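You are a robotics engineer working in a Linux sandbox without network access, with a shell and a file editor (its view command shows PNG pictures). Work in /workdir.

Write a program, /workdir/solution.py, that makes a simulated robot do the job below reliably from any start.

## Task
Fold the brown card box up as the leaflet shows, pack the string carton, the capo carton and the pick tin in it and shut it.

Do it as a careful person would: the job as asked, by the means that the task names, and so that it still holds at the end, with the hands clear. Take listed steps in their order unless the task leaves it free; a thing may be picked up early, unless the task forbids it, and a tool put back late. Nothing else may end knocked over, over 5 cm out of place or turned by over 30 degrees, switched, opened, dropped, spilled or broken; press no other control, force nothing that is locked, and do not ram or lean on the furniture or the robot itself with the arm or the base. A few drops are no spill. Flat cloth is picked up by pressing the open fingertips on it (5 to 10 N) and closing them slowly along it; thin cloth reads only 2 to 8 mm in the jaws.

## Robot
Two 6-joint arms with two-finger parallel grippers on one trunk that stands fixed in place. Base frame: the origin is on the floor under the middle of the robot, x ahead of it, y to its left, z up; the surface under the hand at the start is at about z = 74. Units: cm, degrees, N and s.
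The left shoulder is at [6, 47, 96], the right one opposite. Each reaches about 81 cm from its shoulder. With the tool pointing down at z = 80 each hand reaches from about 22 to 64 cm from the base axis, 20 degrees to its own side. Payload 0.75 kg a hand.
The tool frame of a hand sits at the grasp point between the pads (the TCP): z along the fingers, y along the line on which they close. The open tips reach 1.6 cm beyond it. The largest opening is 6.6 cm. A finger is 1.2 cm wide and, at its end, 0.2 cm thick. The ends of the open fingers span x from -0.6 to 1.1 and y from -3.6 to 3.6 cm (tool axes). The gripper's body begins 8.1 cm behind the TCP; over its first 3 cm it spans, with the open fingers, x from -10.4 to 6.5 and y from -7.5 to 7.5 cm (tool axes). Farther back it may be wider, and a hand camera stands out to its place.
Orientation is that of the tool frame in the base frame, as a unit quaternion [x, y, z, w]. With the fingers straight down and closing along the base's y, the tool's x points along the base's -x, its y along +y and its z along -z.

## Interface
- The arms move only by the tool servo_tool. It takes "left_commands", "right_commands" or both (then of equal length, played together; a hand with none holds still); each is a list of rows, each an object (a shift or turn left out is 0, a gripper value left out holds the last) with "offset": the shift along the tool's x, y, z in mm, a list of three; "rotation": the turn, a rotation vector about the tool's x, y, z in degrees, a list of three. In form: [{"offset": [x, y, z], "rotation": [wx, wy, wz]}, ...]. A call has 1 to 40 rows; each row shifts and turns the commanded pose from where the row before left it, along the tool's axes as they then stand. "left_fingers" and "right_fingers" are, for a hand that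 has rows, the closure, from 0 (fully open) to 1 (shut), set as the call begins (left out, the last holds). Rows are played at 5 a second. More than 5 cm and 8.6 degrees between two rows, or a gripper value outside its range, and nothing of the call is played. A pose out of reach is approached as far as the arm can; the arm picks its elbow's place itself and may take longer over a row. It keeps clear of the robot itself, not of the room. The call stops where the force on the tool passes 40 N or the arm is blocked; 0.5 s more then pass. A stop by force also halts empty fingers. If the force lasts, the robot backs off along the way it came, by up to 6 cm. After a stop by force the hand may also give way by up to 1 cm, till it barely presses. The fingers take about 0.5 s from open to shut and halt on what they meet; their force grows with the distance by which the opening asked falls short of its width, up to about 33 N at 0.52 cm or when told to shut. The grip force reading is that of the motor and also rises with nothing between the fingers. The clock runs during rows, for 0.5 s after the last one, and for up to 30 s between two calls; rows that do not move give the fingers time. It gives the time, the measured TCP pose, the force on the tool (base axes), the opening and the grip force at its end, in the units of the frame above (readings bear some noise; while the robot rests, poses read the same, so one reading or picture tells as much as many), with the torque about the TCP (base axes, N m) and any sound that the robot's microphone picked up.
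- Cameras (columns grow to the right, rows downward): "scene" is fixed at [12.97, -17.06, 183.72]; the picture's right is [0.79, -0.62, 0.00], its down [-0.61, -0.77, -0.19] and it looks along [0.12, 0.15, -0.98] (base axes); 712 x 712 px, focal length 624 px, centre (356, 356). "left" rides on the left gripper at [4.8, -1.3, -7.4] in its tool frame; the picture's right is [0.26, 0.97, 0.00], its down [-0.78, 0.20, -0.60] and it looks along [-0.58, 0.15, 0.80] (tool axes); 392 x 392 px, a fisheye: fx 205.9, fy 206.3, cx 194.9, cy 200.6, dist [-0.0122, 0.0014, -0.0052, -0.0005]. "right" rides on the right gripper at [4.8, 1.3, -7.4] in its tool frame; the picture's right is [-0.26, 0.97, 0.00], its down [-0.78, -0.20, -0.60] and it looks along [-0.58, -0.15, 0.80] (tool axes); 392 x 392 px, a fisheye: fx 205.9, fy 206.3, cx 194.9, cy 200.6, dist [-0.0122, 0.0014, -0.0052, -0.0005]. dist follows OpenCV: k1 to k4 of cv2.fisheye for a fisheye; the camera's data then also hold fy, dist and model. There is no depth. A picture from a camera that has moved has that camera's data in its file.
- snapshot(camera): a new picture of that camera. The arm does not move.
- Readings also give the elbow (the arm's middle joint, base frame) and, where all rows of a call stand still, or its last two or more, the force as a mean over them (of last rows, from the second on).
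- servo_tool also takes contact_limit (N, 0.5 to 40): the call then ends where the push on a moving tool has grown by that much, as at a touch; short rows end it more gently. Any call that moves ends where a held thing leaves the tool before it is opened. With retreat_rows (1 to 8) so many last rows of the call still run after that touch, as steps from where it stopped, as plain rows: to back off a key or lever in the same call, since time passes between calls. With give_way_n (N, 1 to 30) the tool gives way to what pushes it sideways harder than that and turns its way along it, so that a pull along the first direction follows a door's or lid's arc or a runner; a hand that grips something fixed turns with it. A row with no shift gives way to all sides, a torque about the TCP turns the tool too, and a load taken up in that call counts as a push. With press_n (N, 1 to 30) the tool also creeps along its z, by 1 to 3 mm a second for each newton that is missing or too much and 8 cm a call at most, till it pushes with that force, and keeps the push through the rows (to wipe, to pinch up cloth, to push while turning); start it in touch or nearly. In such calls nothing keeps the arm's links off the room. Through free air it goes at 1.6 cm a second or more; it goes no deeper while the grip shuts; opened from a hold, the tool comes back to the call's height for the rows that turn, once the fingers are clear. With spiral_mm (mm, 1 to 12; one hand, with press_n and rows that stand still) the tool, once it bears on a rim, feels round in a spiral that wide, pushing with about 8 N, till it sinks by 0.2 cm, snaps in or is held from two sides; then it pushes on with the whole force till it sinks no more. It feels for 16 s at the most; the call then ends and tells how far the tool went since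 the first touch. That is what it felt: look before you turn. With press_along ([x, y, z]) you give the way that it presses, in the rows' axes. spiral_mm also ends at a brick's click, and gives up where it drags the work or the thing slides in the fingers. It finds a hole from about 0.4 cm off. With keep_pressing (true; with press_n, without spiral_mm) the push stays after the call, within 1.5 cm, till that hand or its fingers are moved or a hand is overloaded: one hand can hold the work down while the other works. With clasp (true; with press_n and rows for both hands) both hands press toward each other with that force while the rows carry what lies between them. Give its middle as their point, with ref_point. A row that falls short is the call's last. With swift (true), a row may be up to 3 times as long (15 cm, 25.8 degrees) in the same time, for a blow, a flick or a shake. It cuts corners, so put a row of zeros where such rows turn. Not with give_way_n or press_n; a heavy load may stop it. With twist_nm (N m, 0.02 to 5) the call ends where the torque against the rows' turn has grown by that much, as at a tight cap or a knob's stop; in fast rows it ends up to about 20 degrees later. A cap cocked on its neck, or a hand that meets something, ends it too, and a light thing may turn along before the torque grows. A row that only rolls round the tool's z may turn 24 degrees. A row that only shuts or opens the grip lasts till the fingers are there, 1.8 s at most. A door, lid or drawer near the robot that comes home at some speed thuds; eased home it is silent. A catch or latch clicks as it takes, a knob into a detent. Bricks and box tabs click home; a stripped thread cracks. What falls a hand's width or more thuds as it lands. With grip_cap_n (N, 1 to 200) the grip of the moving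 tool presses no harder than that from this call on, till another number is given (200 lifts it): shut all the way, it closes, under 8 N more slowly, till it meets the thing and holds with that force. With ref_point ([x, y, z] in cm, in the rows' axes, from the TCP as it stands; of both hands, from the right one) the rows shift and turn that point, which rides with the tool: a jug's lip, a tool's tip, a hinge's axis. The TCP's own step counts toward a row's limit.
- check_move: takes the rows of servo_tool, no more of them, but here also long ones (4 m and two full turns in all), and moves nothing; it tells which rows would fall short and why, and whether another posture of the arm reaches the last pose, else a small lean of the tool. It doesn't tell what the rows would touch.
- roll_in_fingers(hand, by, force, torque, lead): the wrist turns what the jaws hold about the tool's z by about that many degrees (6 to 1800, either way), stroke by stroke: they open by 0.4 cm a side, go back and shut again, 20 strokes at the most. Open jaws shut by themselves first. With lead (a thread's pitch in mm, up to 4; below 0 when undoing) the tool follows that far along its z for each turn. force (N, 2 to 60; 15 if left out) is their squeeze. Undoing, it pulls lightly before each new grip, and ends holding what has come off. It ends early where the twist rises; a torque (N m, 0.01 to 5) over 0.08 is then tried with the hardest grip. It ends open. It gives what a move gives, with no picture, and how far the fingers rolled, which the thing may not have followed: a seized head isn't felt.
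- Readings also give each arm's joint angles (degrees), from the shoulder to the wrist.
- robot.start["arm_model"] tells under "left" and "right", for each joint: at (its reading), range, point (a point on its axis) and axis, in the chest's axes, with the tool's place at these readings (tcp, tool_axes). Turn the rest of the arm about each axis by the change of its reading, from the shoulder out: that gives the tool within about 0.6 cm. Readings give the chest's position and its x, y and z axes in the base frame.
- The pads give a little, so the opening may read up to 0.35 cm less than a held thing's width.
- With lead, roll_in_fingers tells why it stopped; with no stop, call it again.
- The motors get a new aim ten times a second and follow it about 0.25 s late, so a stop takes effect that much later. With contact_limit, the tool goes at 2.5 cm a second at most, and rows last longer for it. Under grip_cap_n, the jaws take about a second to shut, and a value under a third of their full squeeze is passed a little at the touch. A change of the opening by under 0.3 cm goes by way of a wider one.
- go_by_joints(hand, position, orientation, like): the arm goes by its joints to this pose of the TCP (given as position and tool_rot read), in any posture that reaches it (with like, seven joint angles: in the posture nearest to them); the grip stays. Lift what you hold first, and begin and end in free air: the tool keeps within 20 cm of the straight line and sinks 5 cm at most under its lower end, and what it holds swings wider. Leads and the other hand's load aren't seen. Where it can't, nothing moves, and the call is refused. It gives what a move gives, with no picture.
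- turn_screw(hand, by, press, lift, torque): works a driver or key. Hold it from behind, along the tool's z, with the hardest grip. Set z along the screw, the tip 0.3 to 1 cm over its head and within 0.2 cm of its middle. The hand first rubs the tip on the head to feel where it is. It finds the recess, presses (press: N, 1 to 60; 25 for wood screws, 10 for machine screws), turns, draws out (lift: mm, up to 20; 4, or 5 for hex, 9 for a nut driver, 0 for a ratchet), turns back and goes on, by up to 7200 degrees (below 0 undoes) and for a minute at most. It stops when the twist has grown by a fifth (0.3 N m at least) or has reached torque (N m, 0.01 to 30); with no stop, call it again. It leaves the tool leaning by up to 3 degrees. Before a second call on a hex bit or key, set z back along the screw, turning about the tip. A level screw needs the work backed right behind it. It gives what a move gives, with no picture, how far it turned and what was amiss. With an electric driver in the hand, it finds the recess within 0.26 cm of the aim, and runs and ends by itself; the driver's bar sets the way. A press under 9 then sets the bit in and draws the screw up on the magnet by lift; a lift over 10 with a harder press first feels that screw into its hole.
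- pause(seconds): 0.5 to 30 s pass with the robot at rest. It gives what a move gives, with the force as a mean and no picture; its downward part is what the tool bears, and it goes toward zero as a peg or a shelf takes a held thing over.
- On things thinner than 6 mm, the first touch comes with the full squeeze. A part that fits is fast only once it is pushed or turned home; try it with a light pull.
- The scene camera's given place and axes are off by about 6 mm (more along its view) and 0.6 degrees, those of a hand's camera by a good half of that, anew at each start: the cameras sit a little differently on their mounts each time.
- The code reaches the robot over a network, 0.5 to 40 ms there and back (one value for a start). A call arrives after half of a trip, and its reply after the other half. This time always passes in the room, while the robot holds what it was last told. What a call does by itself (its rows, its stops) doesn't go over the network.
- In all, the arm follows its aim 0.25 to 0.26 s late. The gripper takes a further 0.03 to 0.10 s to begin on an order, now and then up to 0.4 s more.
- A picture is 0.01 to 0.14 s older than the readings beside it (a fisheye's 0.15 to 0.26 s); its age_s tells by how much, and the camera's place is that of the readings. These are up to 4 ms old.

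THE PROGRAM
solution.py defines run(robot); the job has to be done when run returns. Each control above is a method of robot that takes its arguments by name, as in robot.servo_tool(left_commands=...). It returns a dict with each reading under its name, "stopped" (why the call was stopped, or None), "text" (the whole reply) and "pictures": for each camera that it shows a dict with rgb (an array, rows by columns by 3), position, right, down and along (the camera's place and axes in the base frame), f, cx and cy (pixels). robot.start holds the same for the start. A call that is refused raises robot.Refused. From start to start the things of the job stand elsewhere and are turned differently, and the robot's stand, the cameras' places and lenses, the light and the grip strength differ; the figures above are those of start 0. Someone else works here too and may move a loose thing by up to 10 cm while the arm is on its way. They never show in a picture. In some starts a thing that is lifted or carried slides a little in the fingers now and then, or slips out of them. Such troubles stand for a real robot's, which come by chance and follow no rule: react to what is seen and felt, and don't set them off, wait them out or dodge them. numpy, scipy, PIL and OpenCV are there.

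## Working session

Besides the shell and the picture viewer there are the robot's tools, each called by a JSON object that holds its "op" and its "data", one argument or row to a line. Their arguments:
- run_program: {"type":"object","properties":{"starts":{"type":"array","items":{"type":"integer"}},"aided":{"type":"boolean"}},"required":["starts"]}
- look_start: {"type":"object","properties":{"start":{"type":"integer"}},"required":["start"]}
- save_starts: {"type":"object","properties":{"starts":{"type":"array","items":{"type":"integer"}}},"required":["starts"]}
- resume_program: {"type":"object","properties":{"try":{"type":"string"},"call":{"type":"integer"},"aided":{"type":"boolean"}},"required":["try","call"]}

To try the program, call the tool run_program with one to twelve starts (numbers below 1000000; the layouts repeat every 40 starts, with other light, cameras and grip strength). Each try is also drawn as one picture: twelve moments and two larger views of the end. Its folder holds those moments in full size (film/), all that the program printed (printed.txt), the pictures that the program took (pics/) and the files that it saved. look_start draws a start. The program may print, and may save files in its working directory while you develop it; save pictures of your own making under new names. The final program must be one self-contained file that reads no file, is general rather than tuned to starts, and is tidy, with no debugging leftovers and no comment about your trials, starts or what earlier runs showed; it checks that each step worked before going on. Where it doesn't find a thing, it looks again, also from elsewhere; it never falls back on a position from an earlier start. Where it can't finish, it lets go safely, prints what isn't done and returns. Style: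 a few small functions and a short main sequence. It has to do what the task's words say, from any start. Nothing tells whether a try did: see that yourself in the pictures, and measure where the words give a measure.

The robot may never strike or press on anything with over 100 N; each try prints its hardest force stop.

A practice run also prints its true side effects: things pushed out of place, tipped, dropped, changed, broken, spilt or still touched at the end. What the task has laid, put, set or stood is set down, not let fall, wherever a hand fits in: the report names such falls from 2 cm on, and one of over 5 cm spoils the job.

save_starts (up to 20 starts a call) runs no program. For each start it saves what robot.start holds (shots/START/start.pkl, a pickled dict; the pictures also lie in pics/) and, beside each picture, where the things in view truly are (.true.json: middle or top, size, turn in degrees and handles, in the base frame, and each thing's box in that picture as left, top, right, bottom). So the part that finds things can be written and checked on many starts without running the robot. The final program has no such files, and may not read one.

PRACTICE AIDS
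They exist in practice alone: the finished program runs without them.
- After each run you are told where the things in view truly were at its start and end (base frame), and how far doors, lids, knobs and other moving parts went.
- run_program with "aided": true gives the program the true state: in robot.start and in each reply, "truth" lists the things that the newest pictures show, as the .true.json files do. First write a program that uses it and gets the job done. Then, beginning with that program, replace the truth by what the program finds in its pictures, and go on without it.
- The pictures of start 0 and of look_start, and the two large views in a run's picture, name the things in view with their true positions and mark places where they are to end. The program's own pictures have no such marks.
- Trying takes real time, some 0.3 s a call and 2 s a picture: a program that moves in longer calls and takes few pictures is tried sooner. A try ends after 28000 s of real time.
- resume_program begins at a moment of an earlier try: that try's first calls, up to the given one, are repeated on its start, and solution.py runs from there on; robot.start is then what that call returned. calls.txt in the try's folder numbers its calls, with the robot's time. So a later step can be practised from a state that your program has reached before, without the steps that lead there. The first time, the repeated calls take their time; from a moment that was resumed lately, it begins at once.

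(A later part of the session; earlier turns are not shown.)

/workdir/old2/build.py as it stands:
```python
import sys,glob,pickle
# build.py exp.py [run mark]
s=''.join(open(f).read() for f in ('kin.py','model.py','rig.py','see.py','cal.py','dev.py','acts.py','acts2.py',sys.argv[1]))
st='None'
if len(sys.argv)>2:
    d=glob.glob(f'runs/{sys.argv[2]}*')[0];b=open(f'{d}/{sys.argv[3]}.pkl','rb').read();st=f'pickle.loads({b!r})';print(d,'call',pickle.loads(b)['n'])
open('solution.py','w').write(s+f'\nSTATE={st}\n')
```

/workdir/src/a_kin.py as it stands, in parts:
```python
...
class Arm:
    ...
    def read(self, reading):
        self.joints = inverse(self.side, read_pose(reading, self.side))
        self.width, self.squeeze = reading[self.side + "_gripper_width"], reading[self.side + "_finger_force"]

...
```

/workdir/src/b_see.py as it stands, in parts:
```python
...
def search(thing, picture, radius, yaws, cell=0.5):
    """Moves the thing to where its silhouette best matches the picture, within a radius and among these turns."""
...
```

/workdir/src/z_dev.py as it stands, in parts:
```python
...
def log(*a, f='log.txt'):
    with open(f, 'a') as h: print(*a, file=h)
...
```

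{"op": "run_program", "data": {
  "starts": [32,14],
  "aided": true
}}

```text
start 32: the program ran to its end; ended at 1300 s after 633 calls; force stops 0; side effects: none; picture: runs/065_start32/film.png
truly, at the start (base frame, cm): brown card box middle [35.5, 6.3, 74.1], turned 168.0 degrees; string carton middle [36.6, -40.9, 74.8], turned -72.0 degrees; brown card box inside top [35.5, 6.1, 74.3], turned 168.0 degrees; capo carton middle [50.9, -27.3, 74.8], turned -43.0 degrees; pick tin middle [30.6, 34.7, 74.8], turned -61.0 degrees; brown card box front wall middle [37.8, 17.4, 74.1], turned to -0.0 degrees (shut 90.0, open 0.0); brown card box right side middle [23.5, 8.8, 74.1], turned to 0.0 degrees (shut 90.0, open 0.0); brown card box wall top middle [38.4, 20.3, 74.1], turned to -0.0 degrees (shut 90.0, open 0.0); brown card box right front ear middle [25.8, 19.8, 74.1], turned to -0.0 degrees (shut 90.0, open 0.0); brown card box back wall middle [33.2, -4.8, 74.1], turned to -0.0 degrees (shut 90.0, open 0.0); brown card box left side middle [47.6, 3.8, 74.1], turned to 0.0 degrees (shut 90.0, open 0.0); brown card box inner wall middle [39.0, 23.2, 74.1], turned to -0.0 degrees (shut 90.0, open 0.0); brown card box lid middle [31.0, -15.4, 74.1], turned to 0.0 degrees (shut 90.0, open 0.0); brown card box left front ear middle [49.8, 14.8, 74.1], turned to -0.0 degrees (shut 90.0, open 0.0); brown card box right lid wing middle [19.9, -13.5, 74.1], turned to 0.0 degrees (shut 90.0, open 0.0); brown card box right back ear middle [21.2, -2.3, 74.1], turned to 0.0 degrees (shut 90.0, open 0.0)
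truly, at the end (base frame, cm): brown card box middle [38.6, 1.4, 74.1], turned -174.0 degrees; brown card box inside top [38.6, 1.2, 74.3], turned -174.0 degrees; brown card box wall top middle [37.7, 9.7, 79.5], turned to 78.0 degrees (shut 90.0, open 0.0); brown card box front wall middle [37.6, 10.0, 76.8], turned to 89.6 degrees (shut 90.0, open 0.0); brown card box inner wall middle [37.7, 9.3, 77.0], turned to 101.1 degrees (shut 90.0, open 0.0); brown card box right back ear middle [32.8, -7.6, 76.8], turned to 91.5 degrees (shut 90.0, open 0.0); brown card box back wall middle [39.6, -7.3, 76.8], turned to 88.1 degrees (shut 90.0, open 0.0); brown card box lid middle [38.7, 0.7, 79.2], turned to 93.3 degrees (shut 90.0, open 0.0); brown card box right lid wing middle [29.5, 0.0, 77.2], turned to 90.5 degrees (shut 90.0, open 0.0); brown card box right side middle [29.0, 0.3, 76.8], turned to 89.6 degrees (shut 90.0, open 0.0); brown card box left side middle [48.2, 2.5, 76.8], turned to 89.5 degrees (shut 90.0, open 0.0)
truly, parts that move: brown card box front wall turns from 90 (shut) to 0 (open) degrees: -0 at the start, -2 to 90.6 on the way, 89.6 at the end; brown card box right side turns from 90 (shut) to 0 (open) degrees: 0 at the start, 0 to 149.5 on the way, 89.6 at the end; brown card box wall top turns from 90 (shut) to 0 (open) degrees: -0 at the start, -1 to 80.6 on the way, 78 at the end; brown card box right front ear turns from 90 (shut) to 0 (open) degrees: -0 at the start, -39.1 to 152.3 on the way, 89.6 at the end; brown card box back wall turns from 90 (shut) to 0 (open) degrees: -0 at the start, -2.2 to 90.5 on the way, 88.1 at the end; brown card box left side turns from 90 (shut) to 0 (open) degrees: 0 at the start, 0 to 147.8 on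 the way, 89.5 at the end; brown card box inner wall turns from 90 (shut) to 0 (open) degrees: -0 at the start, -0.4 to 131.9 on the way, 101.1 at the end; brown card box lid turns from 90 (shut) to 0 (open) degrees: 0 at the start, -0.9 to 93.3 on the way, 93.3 at the end

start 14: the program ran to its end; ended at 878 s after 450 calls; force stops 0; side effects: order box front is still touched; order box inner is still touched; picture: runs/065_start14/film.png
truly, at the start (base frame, cm): brown card box middle [35.9, -5.9, 74.1], turned -12.0 degrees; string carton middle [45.7, -42.0, 74.8], turned -5.0 degrees; brown card box inside top [35.9, -5.7, 74.3], turned -12.0 degrees; capo carton middle [44.6, -32.0, 74.8], turned 171.0 degrees; pick tin middle [24.2, 37.5, 74.8], turned 167.0 degrees; brown card box back wall middle [38.3, 5.2, 74.1], turned to -0.0 degrees (shut 90.0, open 0.0); brown card box left back ear middle [26.2, 7.7, 74.1], turned to 0.0 degrees (shut 90.0, open 0.0); brown card box right front ear middle [45.6, -19.4, 74.1], turned to -0.0 degrees (shut 90.0, open 0.0); brown card box left side middle [23.9, -3.3, 74.1], turned to 0.0 degrees (shut 90.0, open 0.0); brown card box lid middle [40.5, 15.8, 74.1], turned to 0.0 degrees (shut 90.0, open 0.0); brown card box inner wall middle [32.3, -22.7, 74.1], turned to -0.0 degrees (shut 90.0, open 0.0); brown card box right back ear middle [50.3, 2.6, 74.1], turned to 0.0 degrees (shut 90.0, open 0.0); brown card box wall top middle [32.9, -19.9, 74.1], turned to -0.0 degrees (shut 90.0, open 0.0); brown card box right side middle [48.0, -8.4, 74.1], turned to 0.0 degrees (shut 90.0, open 0.0); brown card box left lid wing middle [29.5, 18.5, 74.1], turned to 0.0 degrees (shut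 90.0, open 0.0); brown card box front wall middle [33.6, -16.9, 74.1], turned to -0.0 degrees (shut 90.0, open 0.0)
truly, at the end (base frame, cm): brown card box middle [39.2, -2.2, 74.2], turned 5.0 degrees; string carton middle [44.8, -45.3, 74.8], turned 0.0 degrees; brown card box inside top [39.1, -2.0, 74.3], turned 5.0 degrees; capo carton middle [57.1, -45.2, 74.8], turned -180.0 degrees; pick tin middle [24.2, 37.5, 74.8], turned 167.0 degrees; brown card box inner wall middle [39.9, -10.2, 77.2], turned to 119.6 degrees (shut 90.0, open 0.0); brown card box front wall middle [39.9, -10.8, 76.8], turned to 90.5 degrees (shut 90.0, open 0.0); brown card box wall top middle [39.9, -10.5, 79.6], turned to 59.9 degrees (shut 90.0, open 0.0); brown card box left side middle [29.5, -3.1, 76.8], turned to 88.4 degrees (shut 90.0, open 0.0); brown card box right side middle [48.9, -1.3, 76.8], turned to 87.9 degrees (shut 90.0, open 0.0); brown card box left back ear middle [31.6, 5.5, 76.9], turned to 88.7 degrees (shut 90.0, open 0.0); brown card box right back ear middle [45.2, 6.7, 77.0], turned to 89.2 degrees (shut 90.0, open 0.0); brown card box back wall middle [38.1, 9.1, 74.2], turned to -0.3 degrees (shut 90.0, open 0.0); leaflet middle [66.6, -5.9, 87.3], turned -91.0 degrees; brown card box left lid wing middle [25.9, 19.1, 74.2], turned to 0.2 degrees (shut 90.0, open 0.0); brown card box lid middle [37.2, 19.8, 74.2], turned to -0.0 degrees (shut 90.0, open 0.0)
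truly, parts that move: brown card box back wall turns from 90 (shut) to 0 (open) degrees: -0 at the start, -0.7 to 0.2 on the way, -0.3 at the end; brown card box left back ear turns from 90 (shut) to 0 (open) degrees: 0 at the start, -41.9 to 155.4 on the way, 88.7 at the end; brown card box right front ear turns from 90 (shut) to 0 (open) degrees: -0 at the start, -27.9 to 152.8 on the way, 90 at the end; brown card box left side turns from 90 (shut) to 0 (open) degrees: 0 at the start, 0 to 150.2 on the way, 88.4 at the end; brown card box lid turns from 90 (shut) to 0 (open) degrees: 0 at the start, -0.2 to 0.2 on the way, -0 at the end; brown card box inner wall turns from 90 (shut) to 0 (open) degrees: -0 at the start, -0 to 131.2 on the way, 119.6 at the end; brown card box right back ear turns from 90 (shut) to 0 (open) degrees: 0 at the start, -27.9 to 152.4 on the way, 89.2 at the end; brown card box wall top turns from 90 (shut) to 0 (open) degrees: -0 at the start, -0.9 to 59.9 on the way, 59.9 at the end
```

```bash
cd /workdir && ./B 2
```

```text
== runs/065_start14
DONE 0 calibrate call 52 t108 real97
[ 0.13  1.01 -0.17 -1.88 -0.01 -0.01] [ 0.05 -0.01  0.49] [-0.72 -0.26  0.14  2.94 -0.77 -0.95] [ 0.02 -0.04 -0.09]
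  SNAG 73 Snag("the capo carton isn't in the hand") ['make_room:890', '__enter__:141', 'carrying:856']
DONE 1 make_room call 97 t183 real143
  SNAG 154 Snag("the far side can't be lifted") ['fold_up:1011', 'prise:972']
  SNAG 218 Snag("the far side can't be lifted") ['fold_up:1011', 'prise:972']
258 LOOK gauge:1031 n=390 moved[-0.32  0.1  -0.94] err[0.13 0.29 0.59] fs 87.7/86.0 cpu2.2 
DONE 2 fold_up far side call 258 t459 real373
307 LOOK gauge:1031 n=497 moved[-0.21  0.26  0.06] err[0.08 0.35 0.47] ns 88.4/88.1 cpu2.5 
DONE 3 fold_up near side call 307 t551 real449
DONE 4 fold_ears front call 338 t630 real510
DONE 5 fold_ears back call 366 t704 real576
369 LOOK close_front:1159 n=451 moved[-0.01 -0.   -0.03] err[0.08 0.3  0.56] front 1.0/-0.3 top -0.5/0.1 inner -1.2/0.1 cpu2.9 
395 LOOK close_front:1168 n=455 moved[ 0.04 -0.08  0.04] err[0.05 0.28 0.15] front 35.3/34.8 top 0.3/1.4 inner 18.5/18.4 cpu3.4 
  ! 416 left hand out of reach, approached as far as the arm can: row 19 (row 19: the arm would meet the other arm; short by 1.9 cm and 0.0 degrees)
  SNAG 416 Snag('a pose is out of reach') ['close_front:1173', 'press_tabs_home:1140', 'move:287']
427 LOOK close_front:1159 n=281 moved[0.01 0.   0.04] err[ 0.1   0.29 -0.05] front 52.3/52.1 top 29.1/30.8 inner 72.2/73.4 cpu5.0 
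  ! 442 stopped in row 1 (right hand): the held thing left the tool; the commanded pose is now the measured one
  ! 449 left hand out of reach, approached as far as the arm can: row 17 (row 17: the arm would meet the other arm; short by 0.4 cm and 0.0 degrees)
  SNAG 449 Snag('a pose is out of reach') ['close_front:1173', 'press_tabs_home:1140', 'move:287']
UNFINISHED dev: too many snags
END nbe=89 ffe=90 ns=88 inner=120 fbe=89 top=60 fs=88 front=90 nfe=90
== runs/065_start32
DONE 0 calibrate call 52 t106 real98
[ 0.65  0.06  0.18 -0.63 -0.22  0.68] [-0.03 -0.03  0.1 ] [-0.44 -0.08  0.32  0.3   1.59  0.86] [-0.03 -0.02  0.1 ]
DONE 1 make_room call 64 t134 real114
141 LOOK gauge:1031 n=350 moved[-0.23 -0.08  0.64] err[-0.39 -0.29 -0.15] fs 20.1/18.8 cpu2.5 
160 LOOK gauge:1031 n=434 moved[-0.41 -0.06  1.12] err[-0.44 -0.26 -0.09] fs 88.0/86.4 cpu2.2 
DONE 2 fold_up far side call 160 t323 real276
223 LOOK gauge:1031 n=528 moved[-0.33 -0.21 -0.12] err[-0.45 -0.38 -0.63] ns 87.7/87.8 cpu2.3 
DONE 3 fold_up near side call 223 t443 real374
DONE 4 fold_ears front call 253 t519 real432
DONE 5 fold_ears back call 286 t593 real496
289 LOOK close_front:1159 n=440 moved[-0.   -0.   -0.01] err[-0.4  -0.38 -0.19] front 0.1/-0.7 top -0.2/0.2 inner -0.1/0.3 cpu2.8 
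318 LOOK close_front:1168 n=325 moved[0.03 0.05 0.01] err[-0.5  -0.3  -0.19] front 34.5/35.1 top 0.3/1.4 inner 20.7/18.4 cpu4.1 
  ! 332 stopped in row 2 (left hand): the held thing left the tool; the commanded pose is now the measured one
  ! 351 heard: click, click
  ! 352 right hand out of reach, approached as far as the arm can: row 8 (row 8: the arm would meet the other arm; short by 0.8 cm and 1.0 degrees)
360 LOOK close_front:1177 n=358 moved[0.07 0.16 0.1 ] err[-0.45 -0.32 -0.04] front 91.9/89.6 top 80.1/79.1 inner 100.0/100.0 cpu3.1 
DONE 6 close_front call 360 t734 real628
408 LOOK gauge:1031 n=525 moved[ 0.    0.16 -0.87] err[-0.49 -0.39  0.03] fw 94.2/92.9 cpu2.7 
DONE 7 fold_up far wing call 408 t837 real710
  ! 439 stopped in row 11 (right hand): the held thing left the tool; the commanded pose is now the measured one
473 LOOK gauge:1031 n=594 moved[-0.27  0.49 -0.3 ] err[-0.51 -0.41 -0.62] nw 94.3/93.1 cpu3.1 
DONE 8 fold_up near wing call 473 t968 real823
507 LOOK gauge:1031 n=634 moved[-0.27  0.42 -0.37] err[-0.45 -0.39 -0.78] flap 64.8/63.8 cpu3.3 
DONE 9 fold_up flap call 507 t1047 real887
DONE 10 pack string carton call 537 t1104 real936
DONE 11 pack capo carton call 554 t1132 real958
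DONE 12 pack pick tin call 575 t1164 real983
578 LOOK raise_lid:1206 n=447 moved[ 0.03 -0.14  0.05] err[-0.53 -0.44 -0.68] back -0.1/0.0 lid 0.2/-0.0 cpu4.6 
595 LOOK raise_lid:1211 n=635 moved[ 0.03  0.1  -0.28] err[-0.52 -0.27  0.05] back 19.0/19.7 lid -0.1/-0.9 cpu6.9 
604 LOOK raise_lid:1221 n=415 moved[ 0.05 -0.12  0.11] err[-0.48 -0.4   0.16] back 42.5/43.2 lid 24.8/23.5 cpu5.0 
DONE 13 raise_lid call 604 t1240 real1057
604 LOOK shut_lid:1258 n=483 moved[-0.   -0.   -0.01] err[-0.48 -0.4   0.15] back 42.6/43.2 lid 24.7/23.5 cpu4.7 
632 LOOK shut_lid:1263 n=396 moved[ 0.18  0.43 -0.21] err[-0.46 -0.42 -0.05] back 87.6/88.1 lid 91.7/93.3 cpu4.3 
DONE 14 shut_lid call 632 t1296 real1114
END front=90 ns=90 top=78 nfe=90 back=88 fs=89 inner=101 lid=93 ffe=90 nw=90 nbe=92 flap=87 fw=93 fbe=90
```

View /workdir/runs/065_start32/film.png

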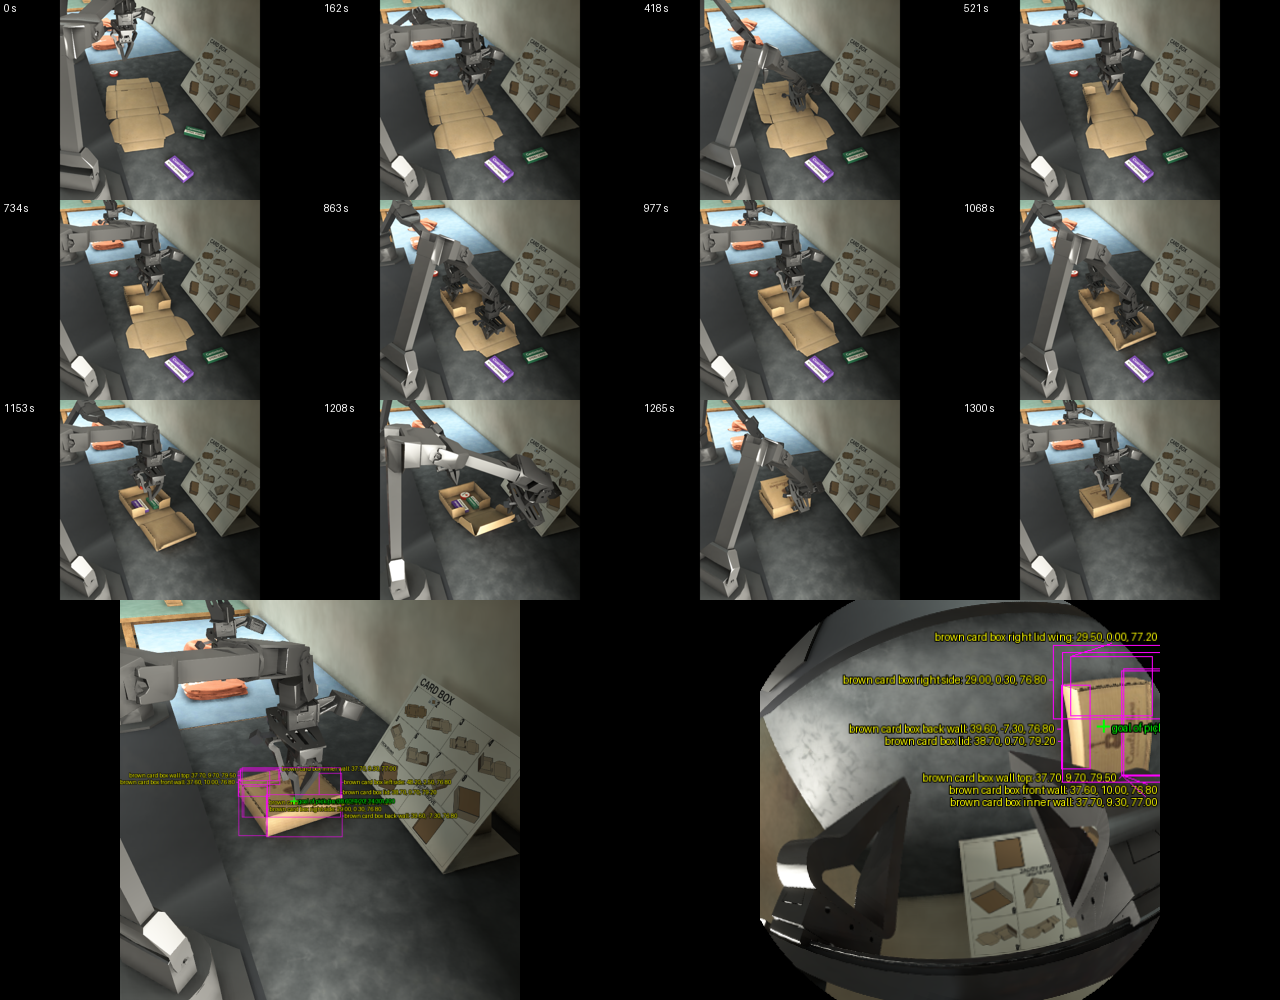

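```bash
cd /workdir; cat L; ./L 065_start14 2 | cut -c1-170 | head -90
```

```text
#!/bin/bash
# L [run] [step]: the log of one step
d=$(ls -d runs/${1}* | tail -1)
if [ -n "$2" ]; then awk -v s="$2" '/^--- /{on=($2==s)} on' $d/log.txt; else cat $d/log.txt; fi | cut -c1-230
--- 2 fold_up far side
98 withdraw:608 R[2.01 -19.99 24.29][1.  -24.7  24.27] e[-0.04 0.14 0.42] F[-5 5 1] w4.82/0  
100 LOOK shift_box:782 n=325 moved[-0.03  0.   -0.05] err[0.1  0.3  0.16] cpu1.0 
101 slide_box:766 R[2.92 -4.22 1.46] e[-0.07 0.26 0.32] F[-2 2 2] w0.00/3 L[-0.1 26.  1.19] e[-0.1 -0.  0.05] F[-1 -2 2] w0.01/26  
103 LOOK slide_box:767 n=246 moved[0.03 0.03 0.08] err[0.13 0.33 0.24] cpu1.4 
104 press:316 R[3.07 -4.45 0.14] e[0.05 0.08 0.] F[-1 0 6] w0.00/4 L[0.05 26.07 0.05] e[0.06 0.1 -0.09] F[6 2 9] w0.01/26  
105 press:319 R[3.06 -4.44 0.13] e[-0.01 0.  -0.01] F[-1 -2 8] w0.00/4 L[0.04 26.06 0.04] e[-0.01 -0.01 -0.01] F[0 -1 14] w0.01/26  
106 drag:759 R[3.88 -3.04 0.16] e[0.45 0.21 0.02] F[4 -9 7] w0.00/3 L[9.32 26.91 0.21] e[-0.52 0.18 0.16] F[-11  1 12] w0.01/26   box(34.2,-3.5,2,0)
108 LOOK slide_box:773 n=170 moved[-0.4  -0.21 -4.19] err[ 0.1   0.29 -0.19] cpu1.6 
109 drag:759 R[1.86 -4.31 0.14] e[0.28 0.12 0.] F[10 -8 12] w0.00/3 L[2.3 26.19 0.23] e[-0.72 0.  0.19] F[-12  1 13] w0.01/26   box(34.4,-3.4,5,0)
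111 LOOK slide_box:773 n=165 moved[-0.17 -0.13 -0.91] err[0.13 0.27 0.09] cpu1.3 
112 rise:324 R[2.02 -4.33 2.44] e[-0.31 -0.07 0.3] F[0 -1 -4] w0.00/4 L[1.52 26.3  1.93] e[0.46 0.07 -0.3] F[1 1 -4] w0.01/26   box(34.3,-3.4,6,0)
113 withdraw:608 L[1.81 30.31 23.89] e[-0.02 -0.09 0.03] F[0 -1 -4] w0.01/25 R[6.6 -23.2  24.07] e[-0.01 0.17 0.22] F[-6 6 2] w0.00/4  
114 pinch_rim:942 R[-8.8 -5.57 6.84][-15.4  -5.54  6.81] e[0.22 -0.05 -0.17] F[12 -10  0] w6.60/0  
116 LOOK pinch_rim:943 n=320 moved[-0.11  0.03  0.91] err[0.11 0.3  0.  ] cpu1.0 
117 pinch_rim:946 R[-8.99 -5.3  1.18][-15.59 -5.25  1.02] e[-0.01 0.23 0.26] F[12 -9 2] w6.60/0  
118 settle:313 R[-8.83 -5.44 0.77][-15.43 -5.43  0.54] e[0.14 0.07 -0.18] F[7 -5 2] w6.60/0  
119 settle:313 R[-9.01 -5.46 0.73][-15.61 -5.46  0.57] e[-0.03 0.04 -0.19] F[-8 8 -4] w6.60/0  
120 settle:313 R[-9.03 -5.34 1.4][-15.63 -5.37  1.23] e[-0.05 0.13 0.48] F[-4 3 -3] w6.60/0  
121 press:316 R[-9.14 -5.4  0.18][-15.73 -5.41  0.01] e[-0.16 0.08 0.06] F[2 -1 2] w6.60/0  
122 press:319 R[-9.15 -5.39 0.16][-15.75 -5.39 -0.05] e[-0.02 0.  -0.04] F[-4 3 10] w6.60/0  
123 pinch_rim:949 R[-9.38 -5.35 0.15][-15.17 -5.35 -0.1] e[0.13 0.04 -0.07] F[12 -8 11] w5.79/5   box(34.5,-3.4,6,0)
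124 prise:962 R[-9.56 -5.4  0.22][-15.17 -5.4  -0.12] e[-0.09 0.09 0.13] F[6 -9 21] w5.62/1  
125 prise:964 R[-9.64 -5.52 0.17][-14.25 -5.6  1.59] e[0.16 -0.06 -0.11] F[-10  4 12] w4.83/0   box(34.1,-3.3,5,0)
126 prise:965 R[-9.54 -5.5  0.19][-13.  -5.55  2.72] e[0.4 -0.01 -0.38] F[-9 6 10] w4.28/0  
127 prise:967 R[-9.51 -5.47 0.3][-13.39 -5.48  3.2] e[0.24 0.03 -0.09] F[-5 5 -4] w4.84/0   box(34.0,-3.3,5,0)
128 rise:324 R[-9.48 -5.53 4.58][-13.36 -5.57  7.48] e[0.03 -0.07 0.28] F[-3 4 -4] w4.84/0  
129 pinch_rim:942 R[-8.9 -5.81 6.91][-15.48 -5.85  6.86] e[0.12 -0.32 -0.12] F[12 -9 0] w6.58/0  
131 LOOK pinch_rim:943 n=332 moved[-0.38  0.09 -1.04] err[ 0.03  0.3  -0.04] cpu1.2 
132 pinch_rim:946 R[-8.92 -5.52 1.12][-15.5  -5.53  0.91] e[0.06 -0.03 0.18] F[2 -2 2] w6.58/0  
133 settle:313 R[-9.18 -5.47 1.1][-15.76 -5.49  0.94] e[-0.19 0.02 0.18] F[11 -10  2] w6.58/0  
134 settle:313 R[-9.02 -5.51 0.94][-15.6  -5.49  0.73] e[-0.04 -0.01 -0.] F[-2 2 1] w6.58/0  
135 press:316 R[-8.89 -5.61 0.16][-15.48 -5.6  -0.07] e[0.08 -0.11 0.01] F[0 -2 9] w6.59/0  
136 press:319 R[-8.89 -5.62 0.15][-15.48 -5.62 -0.1] e[-0.  -0.02 -0.02] F[4 -3 13] w6.59/0  
137 pinch_rim:949 R[-9.12 -5.61 0.17][-14.97 -5.61 -0.09] e[0.13 -0.01 -0.] F[2 -1 12] w5.85/9  
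138 prise:962 R[-9.41 -5.61 0.2][-14.97 -5.61 -0.13] e[-0.15 -0.11 0.09] F[7 -10 24] w5.57/0   box(33.9,-3.3,5,0)
139 prise:964 R[-9.63 -5.62 0.22][-14.22 -5.67  1.67] e[-0.04 -0.16 -0.07] F[-9 3 14] w4.81/0   box(33.6,-3.2,4,0)
140 prise:965 R[-9.48 -5.62 0.19][-12.89 -5.67  2.72] e[0.26 -0.14 -0.42] F[-8 4 12] w4.25/0  
141 prise:967 R[-9.27 -5.6  0.19][-13.17 -5.63  3.08] e[0.22 -0.11 -0.24] F[-3 3 -2] w4.85/0   box(33.4,-3.2,4,0)
142 rise:324 R[-9.21 -5.68 4.18][-13.11 -5.71  7.06] e[0.06 -0.07 -0.02] F[-3 3 -4] w4.85/0  
143 pinch_rim:942 R[-9.05 -5.65 6.88][-15.64 -5.67  6.87] e[-0.02 -0.16 -0.12] F[5 -3 2] w6.59/0  
145 LOOK pinch_rim:943 n=329 moved[-0.51  0.11 -0.98] err[ 0.12  0.31 -0.02] cpu1.1 
146 pinch_rim:946 R[-9.01 -5.52 1.02][-15.6  -5.51  0.81] e[-0.03 -0.02 0.08] F[-1 2 1] w6.59/0  
147 press:316 R[-8.92 -5.61 0.14][-15.51 -5.64 -0.07] e[0.05 -0.13 -0.01] F[-1 1 8] w6.59/0  
148 press:319 R[-8.92 -5.62 0.15][-15.5  -5.66 -0.09] e[-0.  -0.02 -0.01] F[-6 6 14] w6.59/0  
149 pinch_rim:949 R[-9.24 -5.64 0.17][-14.97 -5.68 -0.09] e[0.09 -0.04 0.01] F[5 -3 14] w5.73/7  
150 prise:962 R[-9.5 -5.66 0.25][-15.  -5.7  -0.09] e[-0.16 -0.17 0.13] F[8 -10 25] w5.51/0  
151 prise:964 R[-9.67 -5.68 0.21][-14.29 -5.74  1.63] e[-0.04 -0.22 -0.08] F[-10  3 15] w4.83/0   box(33.1,-3.1,3,0)
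152 prise:965 R[-9.53 -5.63 0.21][-12.92 -5.69  2.69] e[0.28 -0.15 -0.38] F[-6 3 14] w4.21/0  
153 prise:967 R[-9.48 -5.55 0.22][-13.35 -5.56  3.12] e[0.11 -0.06 -0.17] F[-4 5 -3] w4.84/0   box(33.1,-3.0,3,0)
154 rise:324 R[-9.45 -5.59 4.24][-13.33 -5.59  7.13] e[0.02 -0.03 0.01] F[-3 4 -4] w4.84/0   box(33.1,-3.1,3,0)
  SNAG 154 Snag("the far side can't be lifted") ['fold_up:1011', 'prise:972']
155 back_off:1274 L[1.13 29.9 24.52] e[-0.04 -0.03 0.09] F[1 0 -3] w0.01/26  
156 back_off:1274 R[-8.75 -5.69 3.77][-14.03 -5.71  7.7] e[0.  -0.09 0.04] F[-2 4 -4] w6.58/0  
157 back_off:1279 R[-7.71 -5.85 7.39][-12.98 -5.89 11.33] e[-0.15 -0.18 0.01] F[-6 8 -4] w6.58/0  
158 back_off:1282 L[1.39 29.97 23.91] e[-0.04 -0.09 0.05] F[-1 1 2] w0.01/26  
160 back_off:1282 R[4.97 -20.6  23.97][5.37 -27.16 23.94] e[-0.02 -0.08 0.09] F[-6 4 2] w6.58/0  
163 LOOK shift_box:782 n=282 moved[-0.35  0.11 -0.52] err[0.08 0.32 0.46] cpu1.0 
164 slide_box:766 R[-0.02 -4.55 1.15] e[-0.01 -0.06 0.01] F[-2 1 3] w0.00/7 L[0.05 25.8  1.16] e[0.05 -0.19 0.02] F[0 -1 2] w0.01/26  
166 LOOK slide_box:767 n=173 moved[-0.03  0.03 -0.03] err[0.05 0.35 0.43] cpu1.6 
167 press:316 R[0.16 -4.92 0.15] e[0.18 -0.37 0.] F[4 -6 11] w0.00/7 L[0.05 25.98 0.21] e[0.06 0.01 0.07] F[0 2 14] w0.01/26  
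168 press:319 R[0.16 -4.92 0.15] e[0. 0. 0.] F[-1 2 14] w0.00/7 L[0.05 25.98 0.2] e[0.  0.  -0.01] F[1 2 14] w0.01/25  
169 drag:759 R[-1.19 -5.13 0.15] e[0.39 0.15 -0.] F[14 -7 21] w0.00/7 L[-0.33 25.79 0.2] e[-0.01 0.17 -0.02] F[7 8 13] w0.01/26   box(34.1,-3.2,5,0)
171 LOOK slide_box:773 n=170 moved[-0.57  0.12 -1.21] err[ 0.03  0.32 -0.21] cpu1.4 
172 drag:759 R[-0.62 -5.06 0.14] e[0.52 0.22 -0.01] F[11 -2 22] w0.00/7 L[-0.03 25.89 0.21] e[-0.07 0.25 -0.01] F[4 9 13] w0.01/26   box(34.5,-3.2,5,0)
174 LOOK slide_box:773 n=177 moved[-0.15  0.07 -0.5 ] err[0.05 0.27 0.5 ] cpu1.4 
175 rise:324 R[-0.53 -5.22 2.08] e[-0.4 -0.26 -0.06] F[0 -1 -4] w0.00/7 L[0.17 25.86 2.15] e[0.11 -0.13 -0.06] F[1 0 -5] w0.01/26   box(34.8,-3.4,6,0)
176 withdraw:608 L[1.66 30.18 23.99] e[-0.  -0.05 0.13] F[1 -1 -4] w0.01/26 R[6.66 -23.45 23.96] e[-0.17 0.06 0.1] F[-6 3 2] w0.00/7  
177 pinch_rim:942 R[-8.82 -5.75 6.49][-15.43 -5.76  6.43] e[0.18 -0.25 -0.54] F[11 -11  1] w6.61/0  
179 LOOK pinch_rim:943 n=333 moved[ 0.33 -0.16  0.39] err[ 0.08  0.3  -0.11] cpu1.1 
180 pinch_rim:946 R[-8.89 -5.39 0.77][-15.49 -5.41  0.59] e[0.09 0.1 -0.16] F[12 -9 2] w6.61/0  
181 settle:313 R[-9.09 -5.35 1.23][-15.7  -5.34  1.03] e[-0.12 0.15 0.29] F[5 -4 -2] w6.61/0  
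182 settle:313 R[-9.03 -5.66 0.73][-15.64 -5.66  0.56] e[-0.05 -0.16 -0.19] F[-11 10 -4] w6.61/0  
183 settle:313 R[-8.97 -5.6  0.86][-15.57 -5.59  0.62] e[-0.01 -0.09 -0.1] F[13 -10  2] w6.61/0  
184 press:316 R[-9.08 -5.51 0.17][-15.68 -5.51 -0.04] e[-0.11 -0.01 0.03] F[9 -8 7] w6.60/0  
185 press:319 R[-9.09 -5.52 0.17][-15.7  -5.53 -0.06] e[-0.02 -0.02 -0.02] F[7 -7 13] w6.61/0  
186 pinch_rim:949 R[-9.38 -5.47 0.15][-15.05 -5.47 -0.1] e[0.15 0.04 -0.04] F[11 -8 13] w5.68/6  
187 prise:962 R[-9.6 -5.51 0.23][-15.04 -5.52 -0.1] e[-0.1 -0.02 0.13] F[-6 2 26] w5.45/0  
188 prise:964 R[-9.67 -5.55 0.17][-14.29 -5.6  1.58] e[0.07 -0.08 -0.09] F[-10  4 14] w4.83/0   box(34.6,-3.3,5,0)
189 prise:965 R[-9.59 -5.53 0.23][-12.94 -5.57  2.7] e[0.36 -0.05 -0.34] F[-7 2 15] w4.16/0  
190 prise:967 R[-9.44 -5.51 0.21][-13.23 -5.53  3.] e[0.3 -0.02 -0.2] F[1 -1 -1] w4.71/0   box(34.4,-3.3,5,0)
191 rise:324 R[-9.23 -5.64 3.92][-13.1  -5.65  6.71] e[0.15 -0.11 -0.28] F[-2 3 -5] w4.77/0  
192 pinch_rim:942 R[-8.77 -5.79 6.61][-15.36 -5.81  6.51] e[0.23 -0.28 -0.44] F[11 -9 1] w6.59/0  
194 LOOK pinch_rim:943 n=333 moved[-0.44  0.08 -1.01] err[ 0.04  0.28 -0.12] cpu1.1 
195 pinch_rim:946 R[-8.81 -5.53 0.81][-15.4  -5.55  0.57] e[0.16 -0.04 -0.15] F[5 -4 3] w6.59/0  
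196 settle:313 R[-8.98 -5.53 0.97][-15.56 -5.54  0.72] e[-0.01 -0.02 0.] F[11 -10  2] w6.59/0  
197 press:316 R[-9.23 -5.37 0.17][-15.82 -5.39  0.] e[-0.24 0.11 0.05] F[-2 2 5] w6.59/0  
198 press:319 R[-9.24 -5.38 0.17][-15.84 -5.39 -0.01] e[-0.02 -0.  -0.01] F[5 -4 11] w6.60/0  
199 pinch_rim:949 R[-9.5 -5.33 0.16][-15.22 -5.34 -0.04] e[0.15 0.05 -0.03] F[10 -8 14] w5.72/4   box(34.5,-3.3,5,0)
200 prise:962 R[-9.62 -5.35 0.23][-15.23 -5.33 -0.09] e[-0.06 0.16 0.1] F[6 -8 22] w5.62/1  
```

```bash
cd /workdir && cat > ps.py <<'EOF'
# prise statistics
import sys,re,glob
for pat in sys.argv[1:]:
  for d in sorted(glob.glob(f'runs/{pat}*')):
    L=open(d+'/log.txt').read().split('\n');step=''
    for i,l in enumerate(L):
        if l.startswith('---'): step=''.join(w[0] for w in l.split()[3:]) or l.split()[2][:5]
        if re.match(r'\d+ prise:',l) and 'pinch_rim' in L[i-1]:
            o=f'{d[5:]:12s}{step:6s}{l.split()[0]:4s}'
            j=i-2
            while j<len(L) and 'rise:' not in L[j].replace('prise:','') and j<i+6:
                m=re.match(r'\d+ \S+ ([LR])\[(.*?)\]\[(.*?)\].*w([\d.]+)/(\d+)(.*)',L[j]);j+=1
                if not m: o+=' !';continue
                a,b=[list(map(float,m[k].split())) for k in (2,3)]
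                k=0 if step in('fs','ns','fw','nw') else 1
                if abs(a[k])>abs(b[k]): a,b=b,a
                ang=re.search(r'\b(fs|ns|fw|nw|flap|inner)=(-?\d+)',m[6])
                o+=f' |{abs(a[k]):.2f} {a[2]:.2f} {b[2]:.2f} {m[4]}/{m[5]}'+(f' *{ang[2]}' if ang else '')
            print(o)
EOF
python3 ps.py 064 065
```

```text
064_start1  fs    111  |9.01 0.11 -0.12 6.60/1 |9.22 0.14 -0.13 5.80/9 |9.50 0.17 -0.13 5.51/0 |9.66 0.17 1.69 5.11/4 *20 |9.62 0.30 3.28 5.01/12 *39 |9.25 0.30 3.67 5.62/0 *17
064_start1  ns    160  |9.08 0.12 -0.10 6.58/0 |9.22 0.13 -0.10 5.80/8 |9.36 0.18 -0.12 5.65/2 |9.80 0.15 1.73 5.12/6 *21 |9.73 0.27 3.28 5.00/13 *40 |9.52 0.26 3.57 5.45/0 *17
064_start1  close 260  |13.76 0.11 -0.15 6.55/0 |14.12 0.09 -0.16 5.98/9 |14.35 0.20 -0.15 5.75/2 |14.87 0.21 1.71 5.11/0 *18 |14.50 0.31 3.28 5.03/13 *36 |14.40 0.23 3.54 5.54/0 *15
064_start1  fw    323  |8.39 0.17 -0.08 6.18/0 |8.70 0.16 -0.08 5.37/9 |9.01 0.20 -0.11 5.06/0 |9.09 0.17 1.62 4.77/10 *23 |9.29 0.26 2.40 3.56/0 *9 |9.18 0.29 2.75 4.12/0
064_start1  fw    337  |8.23 0.19 -0.06 6.09/1 |8.48 0.18 -0.07 5.37/10 |8.77 0.17 -0.12 5.06/0 |9.13 0.18 1.54 4.51/0 *28 |8.95 0.27 2.74 4.17/11 *46 |8.88 0.32 3.09 4.61/0 *22
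064_start1  nw    387  |8.30 0.13 -0.08 6.10/0 |8.52 0.11 -0.12 5.31/8 |8.69 0.14 -0.17 5.14/2 |8.91 0.17 1.65 4.77/7 *24 |9.38 0.25 2.81 4.18/13 *41 |9.11 0.28 3.14 4.66/0 *19
064_start1  f     423  |29.29 0.15 -0.07 5.98/0 |29.45 0.15 -0.06 5.28/8 |29.63 0.17 -0.12 5.10/2 |29.87 0.17 1.61 4.71/5 *23 |30.31 0.26 2.77 4.18/14 *40 |30.20 0.30 3.13 4.64/0 *18
064_start32 fs    88   |8.91 0.12 -0.16 6.56/0 |9.14 0.13 -0.14 5.97/7 |9.47 0.11 -0.19 5.64/1 |9.43 0.17 1.78 5.34/6 *22 ! |9.66 0.53 2.92 5.07/0 *9 ! |9.05 0.27 3.34 6.50/0
064_start32 fs    112  |9.15 0.13 -0.08 6.57/1 |9.38 0.12 -0.11 5.66/2 |9.47 0.15 -0.15 5.56/1 |9.55 0.16 1.72 5.20/3 *30 |9.65 0.24 3.15 4.90/11 *48 |9.45 0.26 3.59 5.52/0 *23
064_start32 ns    160  |9.08 0.14 -0.02 6.56/0 |9.23 0.12 -0.02 5.77/3 |9.33 0.18 -0.13 5.66/2 |9.79 0.15 1.72 5.09/2 *20 |9.73 0.25 3.27 5.02/12 *40 |9.79 0.25 3.58 5.41/0 *17
064_start32 close 260  |13.95 0.13 -0.06 6.55/0 |14.26 0.11 -0.06 5.91/6 |14.48 0.17 -0.15 5.68/2 |14.06 0.14 1.84 5.68/12 *13 |14.05 0.17 3.44 5.55/12 *34 |14.00 0.21 3.85 6.07/0 *13
064_start32 fw    325  |8.27 0.14 -0.08 6.11/1 |8.43 0.11 -0.12 5.48/8 |8.61 0.11 -0.18 5.31/4 |8.71 0.14 1.58 4.80/5 *23 |8.71 0.23 2.22 3.39/0 *9 |8.63 0.27 2.62 3.94/0
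064_start32 fw    339  |8.05 0.13 -0.05 6.07/0 |8.32 0.13 -0.05 5.45/8 |8.57 0.10 -0.20 5.21/4 *8 |8.62 0.13 1.55 4.71/3 *32 |8.49 0.23 2.68 4.16/6 *48 |8.37 0.26 3.04 4.66/0 *22
064_start32 nw    390  |8.53 0.13 -0.07 6.03/0 |8.73 0.15 -0.06 5.21/1 |8.69 0.17 -0.13 5.15/1 |9.20 0.16 1.45 4.26/0 |9.16 0.25 2.32 3.50/0 |9.16 0.28 2.67 3.98/0
064_start32 nw    402  |8.34 0.10 -0.12 6.07/0 |8.65 0.15 -0.06 5.27/4 |8.81 0.15 -0.14 5.11/1 |9.07 0.16 1.59 4.70/3 *23 |9.28 0.31 2.77 4.13/6 *40 |9.25 0.29 3.07 4.55/0 *17
064_start32 f     435  |29.34 0.11 -0.08 5.99/0 |29.45 0.12 -0.07 5.32/6 |29.57 0.09 -0.20 5.17/3 |30.01 0.15 1.56 4.62/3 *23 |29.85 0.31 2.75 4.08/6 *39 |29.82 0.26 2.99 4.51/0 *17
065_start14 fs    124  |9.15 0.16 -0.05 6.60/0 |9.38 0.15 -0.10 5.79/5 |9.56 0.22 -0.12 5.62/1 |9.64 0.17 1.59 4.83/0 |9.54 0.19 2.72 4.28/0 |9.51 0.30 3.20 4.84/0
065_start14 fs    138  |8.89 0.15 -0.10 6.59/0 |9.12 0.17 -0.09 5.85/9 |9.41 0.20 -0.13 5.57/0 |9.63 0.22 1.67 4.81/0 |9.48 0.19 2.72 4.25/0 |9.27 0.19 3.08 4.85/0
065_start14 fs    150  |8.92 0.15 -0.09 6.59/0 |9.24 0.17 -0.09 5.73/7 |9.50 0.25 -0.09 5.51/0 |9.67 0.21 1.63 4.83/0 |9.53 0.21 2.69 4.21/0 |9.48 0.22 3.12 4.84/0
065_start14 fs    187  |9.09 0.17 -0.06 6.61/0 |9.38 0.15 -0.10 5.68/6 |9.60 0.23 -0.10 5.45/0 |9.67 0.17 1.58 4.83/0 |9.59 0.23 2.70 4.16/0 |9.44 0.21 3.00 4.71/0
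065_start14 fs    200  |9.24 0.17 -0.01 6.60/0 |9.50 0.16 -0.04 5.72/4 |9.62 0.23 -0.09 5.62/1 |9.67 0.17 1.63 4.93/0 |9.71 0.19 2.69 4.22/0 |9.64 0.20 3.06 4.79/0
065_start14 fs    214  |9.14 0.15 -0.06 6.60/0 |9.38 0.14 -0.09 5.81/10 |9.69 0.19 -0.12 5.52/0 |9.59 0.20 1.79 5.36/9 *21 |9.73 0.18 2.72 4.27/0 *4 |9.68 0.21 3.14 4.86/0
065_start14 fs    236  |8.92 0.16 -0.10 6.55/0 |9.24 0.15 -0.11 5.85/9 |9.53 0.25 -0.09 5.56/0 |9.64 0.20 1.70 5.10/2 *24 |9.52 0.28 3.22 4.98/12 *43 |9.26 0.27 3.60 5.55/0 *20
065_start14 ns    284  |9.00 0.15 -0.08 6.55/0 |9.22 0.14 -0.10 5.80/6 |9.40 0.18 -0.13 5.63/1 |9.82 0.19 1.74 5.05/3 *20 |9.70 0.23 3.25 5.03/13 *40 |9.41 0.25 3.59 5.53/0 *17
065_start14 close 379  |13.92 0.14 -0.06 6.58/0 |14.36 0.15 -0.05 5.76/7 |14.53 0.21 -0.11 5.63/3 |14.69 0.25 1.77 5.07/3 *18 |14.54 0.32 3.32 5.05/12 *37 |14.45 0.25 3.61 5.56/0 *16
065_start32 fs    91   |8.91 0.08 -0.13 6.54/0 |8.98 0.10 -0.15 6.02/10 |9.33 0.13 -0.20 5.67/0 |9.52 0.14 1.58 4.82/0 |9.38 0.14 2.54 4.07/0 |9.16 0.15 2.88 4.62/0
065_start32 fs    105  |8.78 0.11 -0.07 6.52/0 |8.92 0.11 -0.06 6.01/10 |9.13 0.12 -0.17 5.82/5 |8.97 0.18 1.77 5.27/5 *21 |8.90 0.18 2.57 4.08/0 *3 |8.72 0.18 2.93 4.66/0
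065_start32 fs    119  |9.11 0.11 -0.06 6.59/0 |9.27 0.12 -0.07 5.82/5 |9.36 0.12 -0.17 5.73/3 |9.23 0.17 1.71 5.24/5 *24 |9.15 0.25 3.20 4.96/11 *42 |8.91 0.25 3.56 5.55/0 *18
065_start32 ns    186  |8.95 0.12 -0.12 6.55/0 |9.05 0.15 -0.09 5.83/5 |9.22 0.20 -0.14 5.66/2 |9.76 0.19 1.58 4.66/0 |9.74 0.20 2.57 3.99/0 |9.69 0.17 2.91 4.53/0
065_start32 ns    201  |8.93 0.12 -0.03 6.57/0 |8.99 0.14 -0.03 5.95/8 |9.28 0.17 -0.13 5.67/3 |9.50 0.15 1.78 5.15/5 *21 |9.49 0.25 3.23 4.98/12 *40 |9.38 0.26 3.58 5.43/0 *17
065_start32 close 300  |14.02 0.11 -0.06 6.57/0 |14.26 0.12 -0.02 5.96/7 |14.52 0.13 -0.16 5.66/2 *0 |14.80 0.18 1.73 5.09/4 *18 |14.71 0.21 3.26 5.08/12 *37 |14.60 0.22 3.57 5.52/0 *15
065_start32 fw    370  |7.98 0.16 -0.00 6.04/0 |8.16 0.14 -0.04 5.49/8 |8.27 0.11 -0.18 5.39/6 |8.15 0.18 1.66 4.96/8 *24 |8.26 0.22 2.32 3.55/0 *6 |8.20 0.28 2.66 4.01/0
065_start32 fw    385  |7.96 0.13 -0.11 6.07/0 |8.16 0.15 -0.09 5.44/8 |8.38 0.14 -0.17 5.19/3 |8.20 0.17 1.56 4.71/2 *29 |8.30 0.22 2.72 4.21/7 *45 |8.27 0.26 3.01 4.59/0 *21
065_start32 nw    437  |8.14 0.14 -0.09 6.04/0 |8.41 0.13 -0.09 5.38/7 |8.76 0.19 -0.13 5.15/2 |9.04 0.14 1.58 4.62/2 *22 ! |9.16 0.29 2.54 3.70/0 *14 |9.15 0.29 2.81 4.11/0
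065_start32 nw    449  |8.22 0.12 -0.11 6.05/0 |8.39 0.14 -0.09 5.20/4 |8.47 0.17 -0.15 5.13/1 |8.85 0.16 1.59 4.59/1 *38 |9.06 0.26 2.79 4.13/8 *57 |8.91 0.26 2.99 4.45/0 *29
065_start32 f     486  |29.24 0.14 -0.06 5.98/0 |29.35 0.12 -0.08 5.39/8 |29.50 0.13 -0.16 5.23/4 |29.97 0.15 1.58 4.65/5 *23 |29.65 0.32 2.79 4.13/6 *40 |29.60 0.26 3.04 4.58/0 *18
```

```bash
cd /workdir && cat build.py; ./L 065_start14 6 | sed -n '38,48p;60,80p' | cut -c1-200; ls x*.py
```

```text
# build.py final | build.py dev [last=N] [snags=N] [from=RUN:MARK] [x=extra.py]
import sys,glob,pickle
o=dict(a.split('=') for a in sys.argv[2:])
s=''.join(open('src/'+f).read() for f in ('a_kin.py','b_see.py','c_job.py'))
if sys.argv[1]=='dev':
    s+=open('src/z_dev.py').read();st='None'
    if 'from' in o:
        r,m=o['from'].split(':');d=glob.glob(f'runs/{r}*')[0];b=open(f'{d}/mark{m}.pkl','rb').read();st=f'pickle.loads({b!r})';print(d,'call',pickle.loads(b)['n'])
    s+=f"\nSTATE={st}\nLAST={o.get('last',99)}\nFIRST={o.get('first')}\nMAX_SNAGS={o.get('snags',6)}\n"
    if 'x' in o: s+=open(o['x']).read()
open('solution.py','w').write(s);compile(s,'solution.py','exec')
406 roll_over_ears:1125 R[-5.03 -4.82 6.05][-5.02 -8.85 4.12] e[-0.02 0.11 0.12] F[7 -6 5] w4.47/0  inner=85 top=5 front=90
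407 roll_over_ears:1125 R[-5.13 -4.85 4.36][-5.11 -8.87 3.62] e[-0.12 0.11 0.33] F[8 -9 5] w4.09/1  inner=106 top=8
408 roll_over_ears:1125 R[-5.17 -5.23 3.31][-5.16 -8.86 3.] e[-0.16 0.13 0.43] F[7 -9 6] w3.64/2  inner=121
409 roll_over_ears:1125 R[-5.26 -5.71 2.48][-5.25 -8.85 2.43] e[-0.24 0.14 0.66] F[8 -9 9] w3.14/4  inner=131 top=11
410 roll_over_ears:1125 R[-5.21 -6.26 2.4][-5.22 -8.82 2.37] e[-0.19 0.24 0.89] F[-6 4 4] w2.56/7  inner=130 top=19
411 roll_over_ears:1125 R[-5.23 -6.92 2.39][-5.24 -8.81 2.37] e[-0.21 0.31 0.89] F[-1 -1 1] w1.89/16  inner=128 top=30
412 roll_over_ears:1125 R[-5.25 -7.15 2.39][-5.25 -8.82 2.37] e[-0.22 0.55 0.89] F[-3 3 1] w1.67/16  inner=127 top=36
413 roll_over_ears:1127 R[-5.23 -7.69 2.38][-5.23 -8.83 2.36] e[-0.21 0.27 0.88] F[2 -4 0] w1.14/17  inner=124 top=48
414 roll_over_ears:1131 R[-5.22 -7.73 2.36][-5.23 -8.86 2.34] e[0.01 -0.03 -0.02] F[-1 3 3] w1.13/7  inner=122 top=52
415 rise:324 L[0.34 4.29 7.03] e[-0.  0.13 -0.07] F[1 1 -5] w0.01/0  top=54
  ! 416 left hand out of reach, approached as far as the arm can: row 19 (row 19: the arm would meet the other arm; short by 1.9 cm and 0.0 degrees)
428 close_front:1162 R[-5.11 -18.28  8.89][-5.14 -24.88  8.89] e[-0.12 0.08 -0.11] F[8 -4 1] w6.60/0  
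429 hold:934 L[0.31 4.39 1.05] e[0.31 -0.11 -0.09] F[5 4 4] w0.01/0  
430 settle:313 L[-0.21 4.51 1.04] e[-0.2  0.02 -0.1] F[3 3 2] w0.01/0  
431 press:316 L[-0.2  4.53 0.2] e[-0.2  0.03 0.06] F[5 6 9] w0.00/0   box(39.0,-2.2,5,0)
432 press:319 L[-0.24 4.5  0.09] e[-0.05 -0.03 -0.11] F[8 9 25] w0.00/0   box(39.1,-2.3,5,0)
434 LOOK close_front:1164 n=359 moved[ 0.11 -0.2  -0.07] err[ 0.01  0.3  -0.12] cpu2.4 
435 roll_over_ears:1121 R[-5.03 -15.32  6.96][-5.03 -17.85  2.67] e[-0.03 -0.07 -0.16] F[5 0 3] w4.98/0  
436 roll_over_ears:1122 R[-5.08 -6.76 8.26][-5.08 -9.31 3.91] e[-0.08 -0.19 -0.25] F[4 -4 -2] w5.04/1  front=84
437 roll_over_ears:1125 R[-5.05 -5.42 6.92][-5.05 -9.15 3.79] e[-0.05 -0.12 -0.38] F[-1 -3 -4] w4.87/1  front=86 box(39.1,-2.4,5,0)
438 roll_over_ears:1125 R[-5.05 -4.93 5.67][-5.06 -8.98 3.79] e[-0.06 0.01 -0.22] F[8 -8 3] w4.47/1  ffe=90 front=88
439 roll_over_ears:1125 R[-5.03 -4.79 3.94][-5.05 -8.87 3.22] e[-0.04 0.15 -0.07] F[5 -9 4] w4.14/1  ffe=91 inner=85 top=35 front=90
440 roll_over_ears:1125 R[-5.06 -5.07 2.85][-5.08 -9.05 2.57] e[-0.07 0.15 -0.02] F[5 -9 4] w3.99/2  ffe=89 inner=97 top=38 front=87
441 roll_over_ears:1125 R[-5.11 -5.73 1.94][-5.12 -8.86 1.91] e[-0.11 0.14 0.13] F[7 -10  5] w3.13/1  inner=107 top=42 front=89 box(39.2,-2.3,5,0)
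  ! 442 stopped in row 1 (right hand): the held thing left the tool; the commanded pose is now the measured one
443 resume:272 L[-0.22 4.65 0.1] e[-0.09 -0.08 -0.09] F[-6 -8 11] w0.00/0  inner=114
443 roll_over_ears:1125 R[-5.08 -6.37 1.84][-5.09 -8.83 1.84] e[0. 0. 0.] F[4 -4 0] w2.46/2  
444 roll_over_ears:1125 R[-5.05 -7.07 1.77][-5.05 -8.69 1.76] e[-0.04 0.31 0.27] F[-6 3 -1] w1.62/4  inner=122 top=46 box(39.2,-2.2,5,0)
445 roll_over_ears:1125 R[-5.05 -7.56 1.72][-5.05 -8.63 1.71] e[-0.03 0.44 0.22] F[-11  6  0] w1.07/14  inner=124 top=52 front=90
446 roll_over_ears:1127 R[-5.02 -8.22 1.66] e[-0.  0.32 0.16] F[-9 6 0] w0.85/19  inner=121 top=58
447 roll_over_ears:1131 R[-5.03 -8.21 1.65] e[-0.  -0.  -0.01] F[-5 5 8] w0.85/19  
448 rise:324 L[-0.06 4.89 6.75] e[0.16 0.12 -0.36] F[0 1 -5] w0.01/0  inner=120 top=60ls: cannot access 'x*.py': No such file or directory
```

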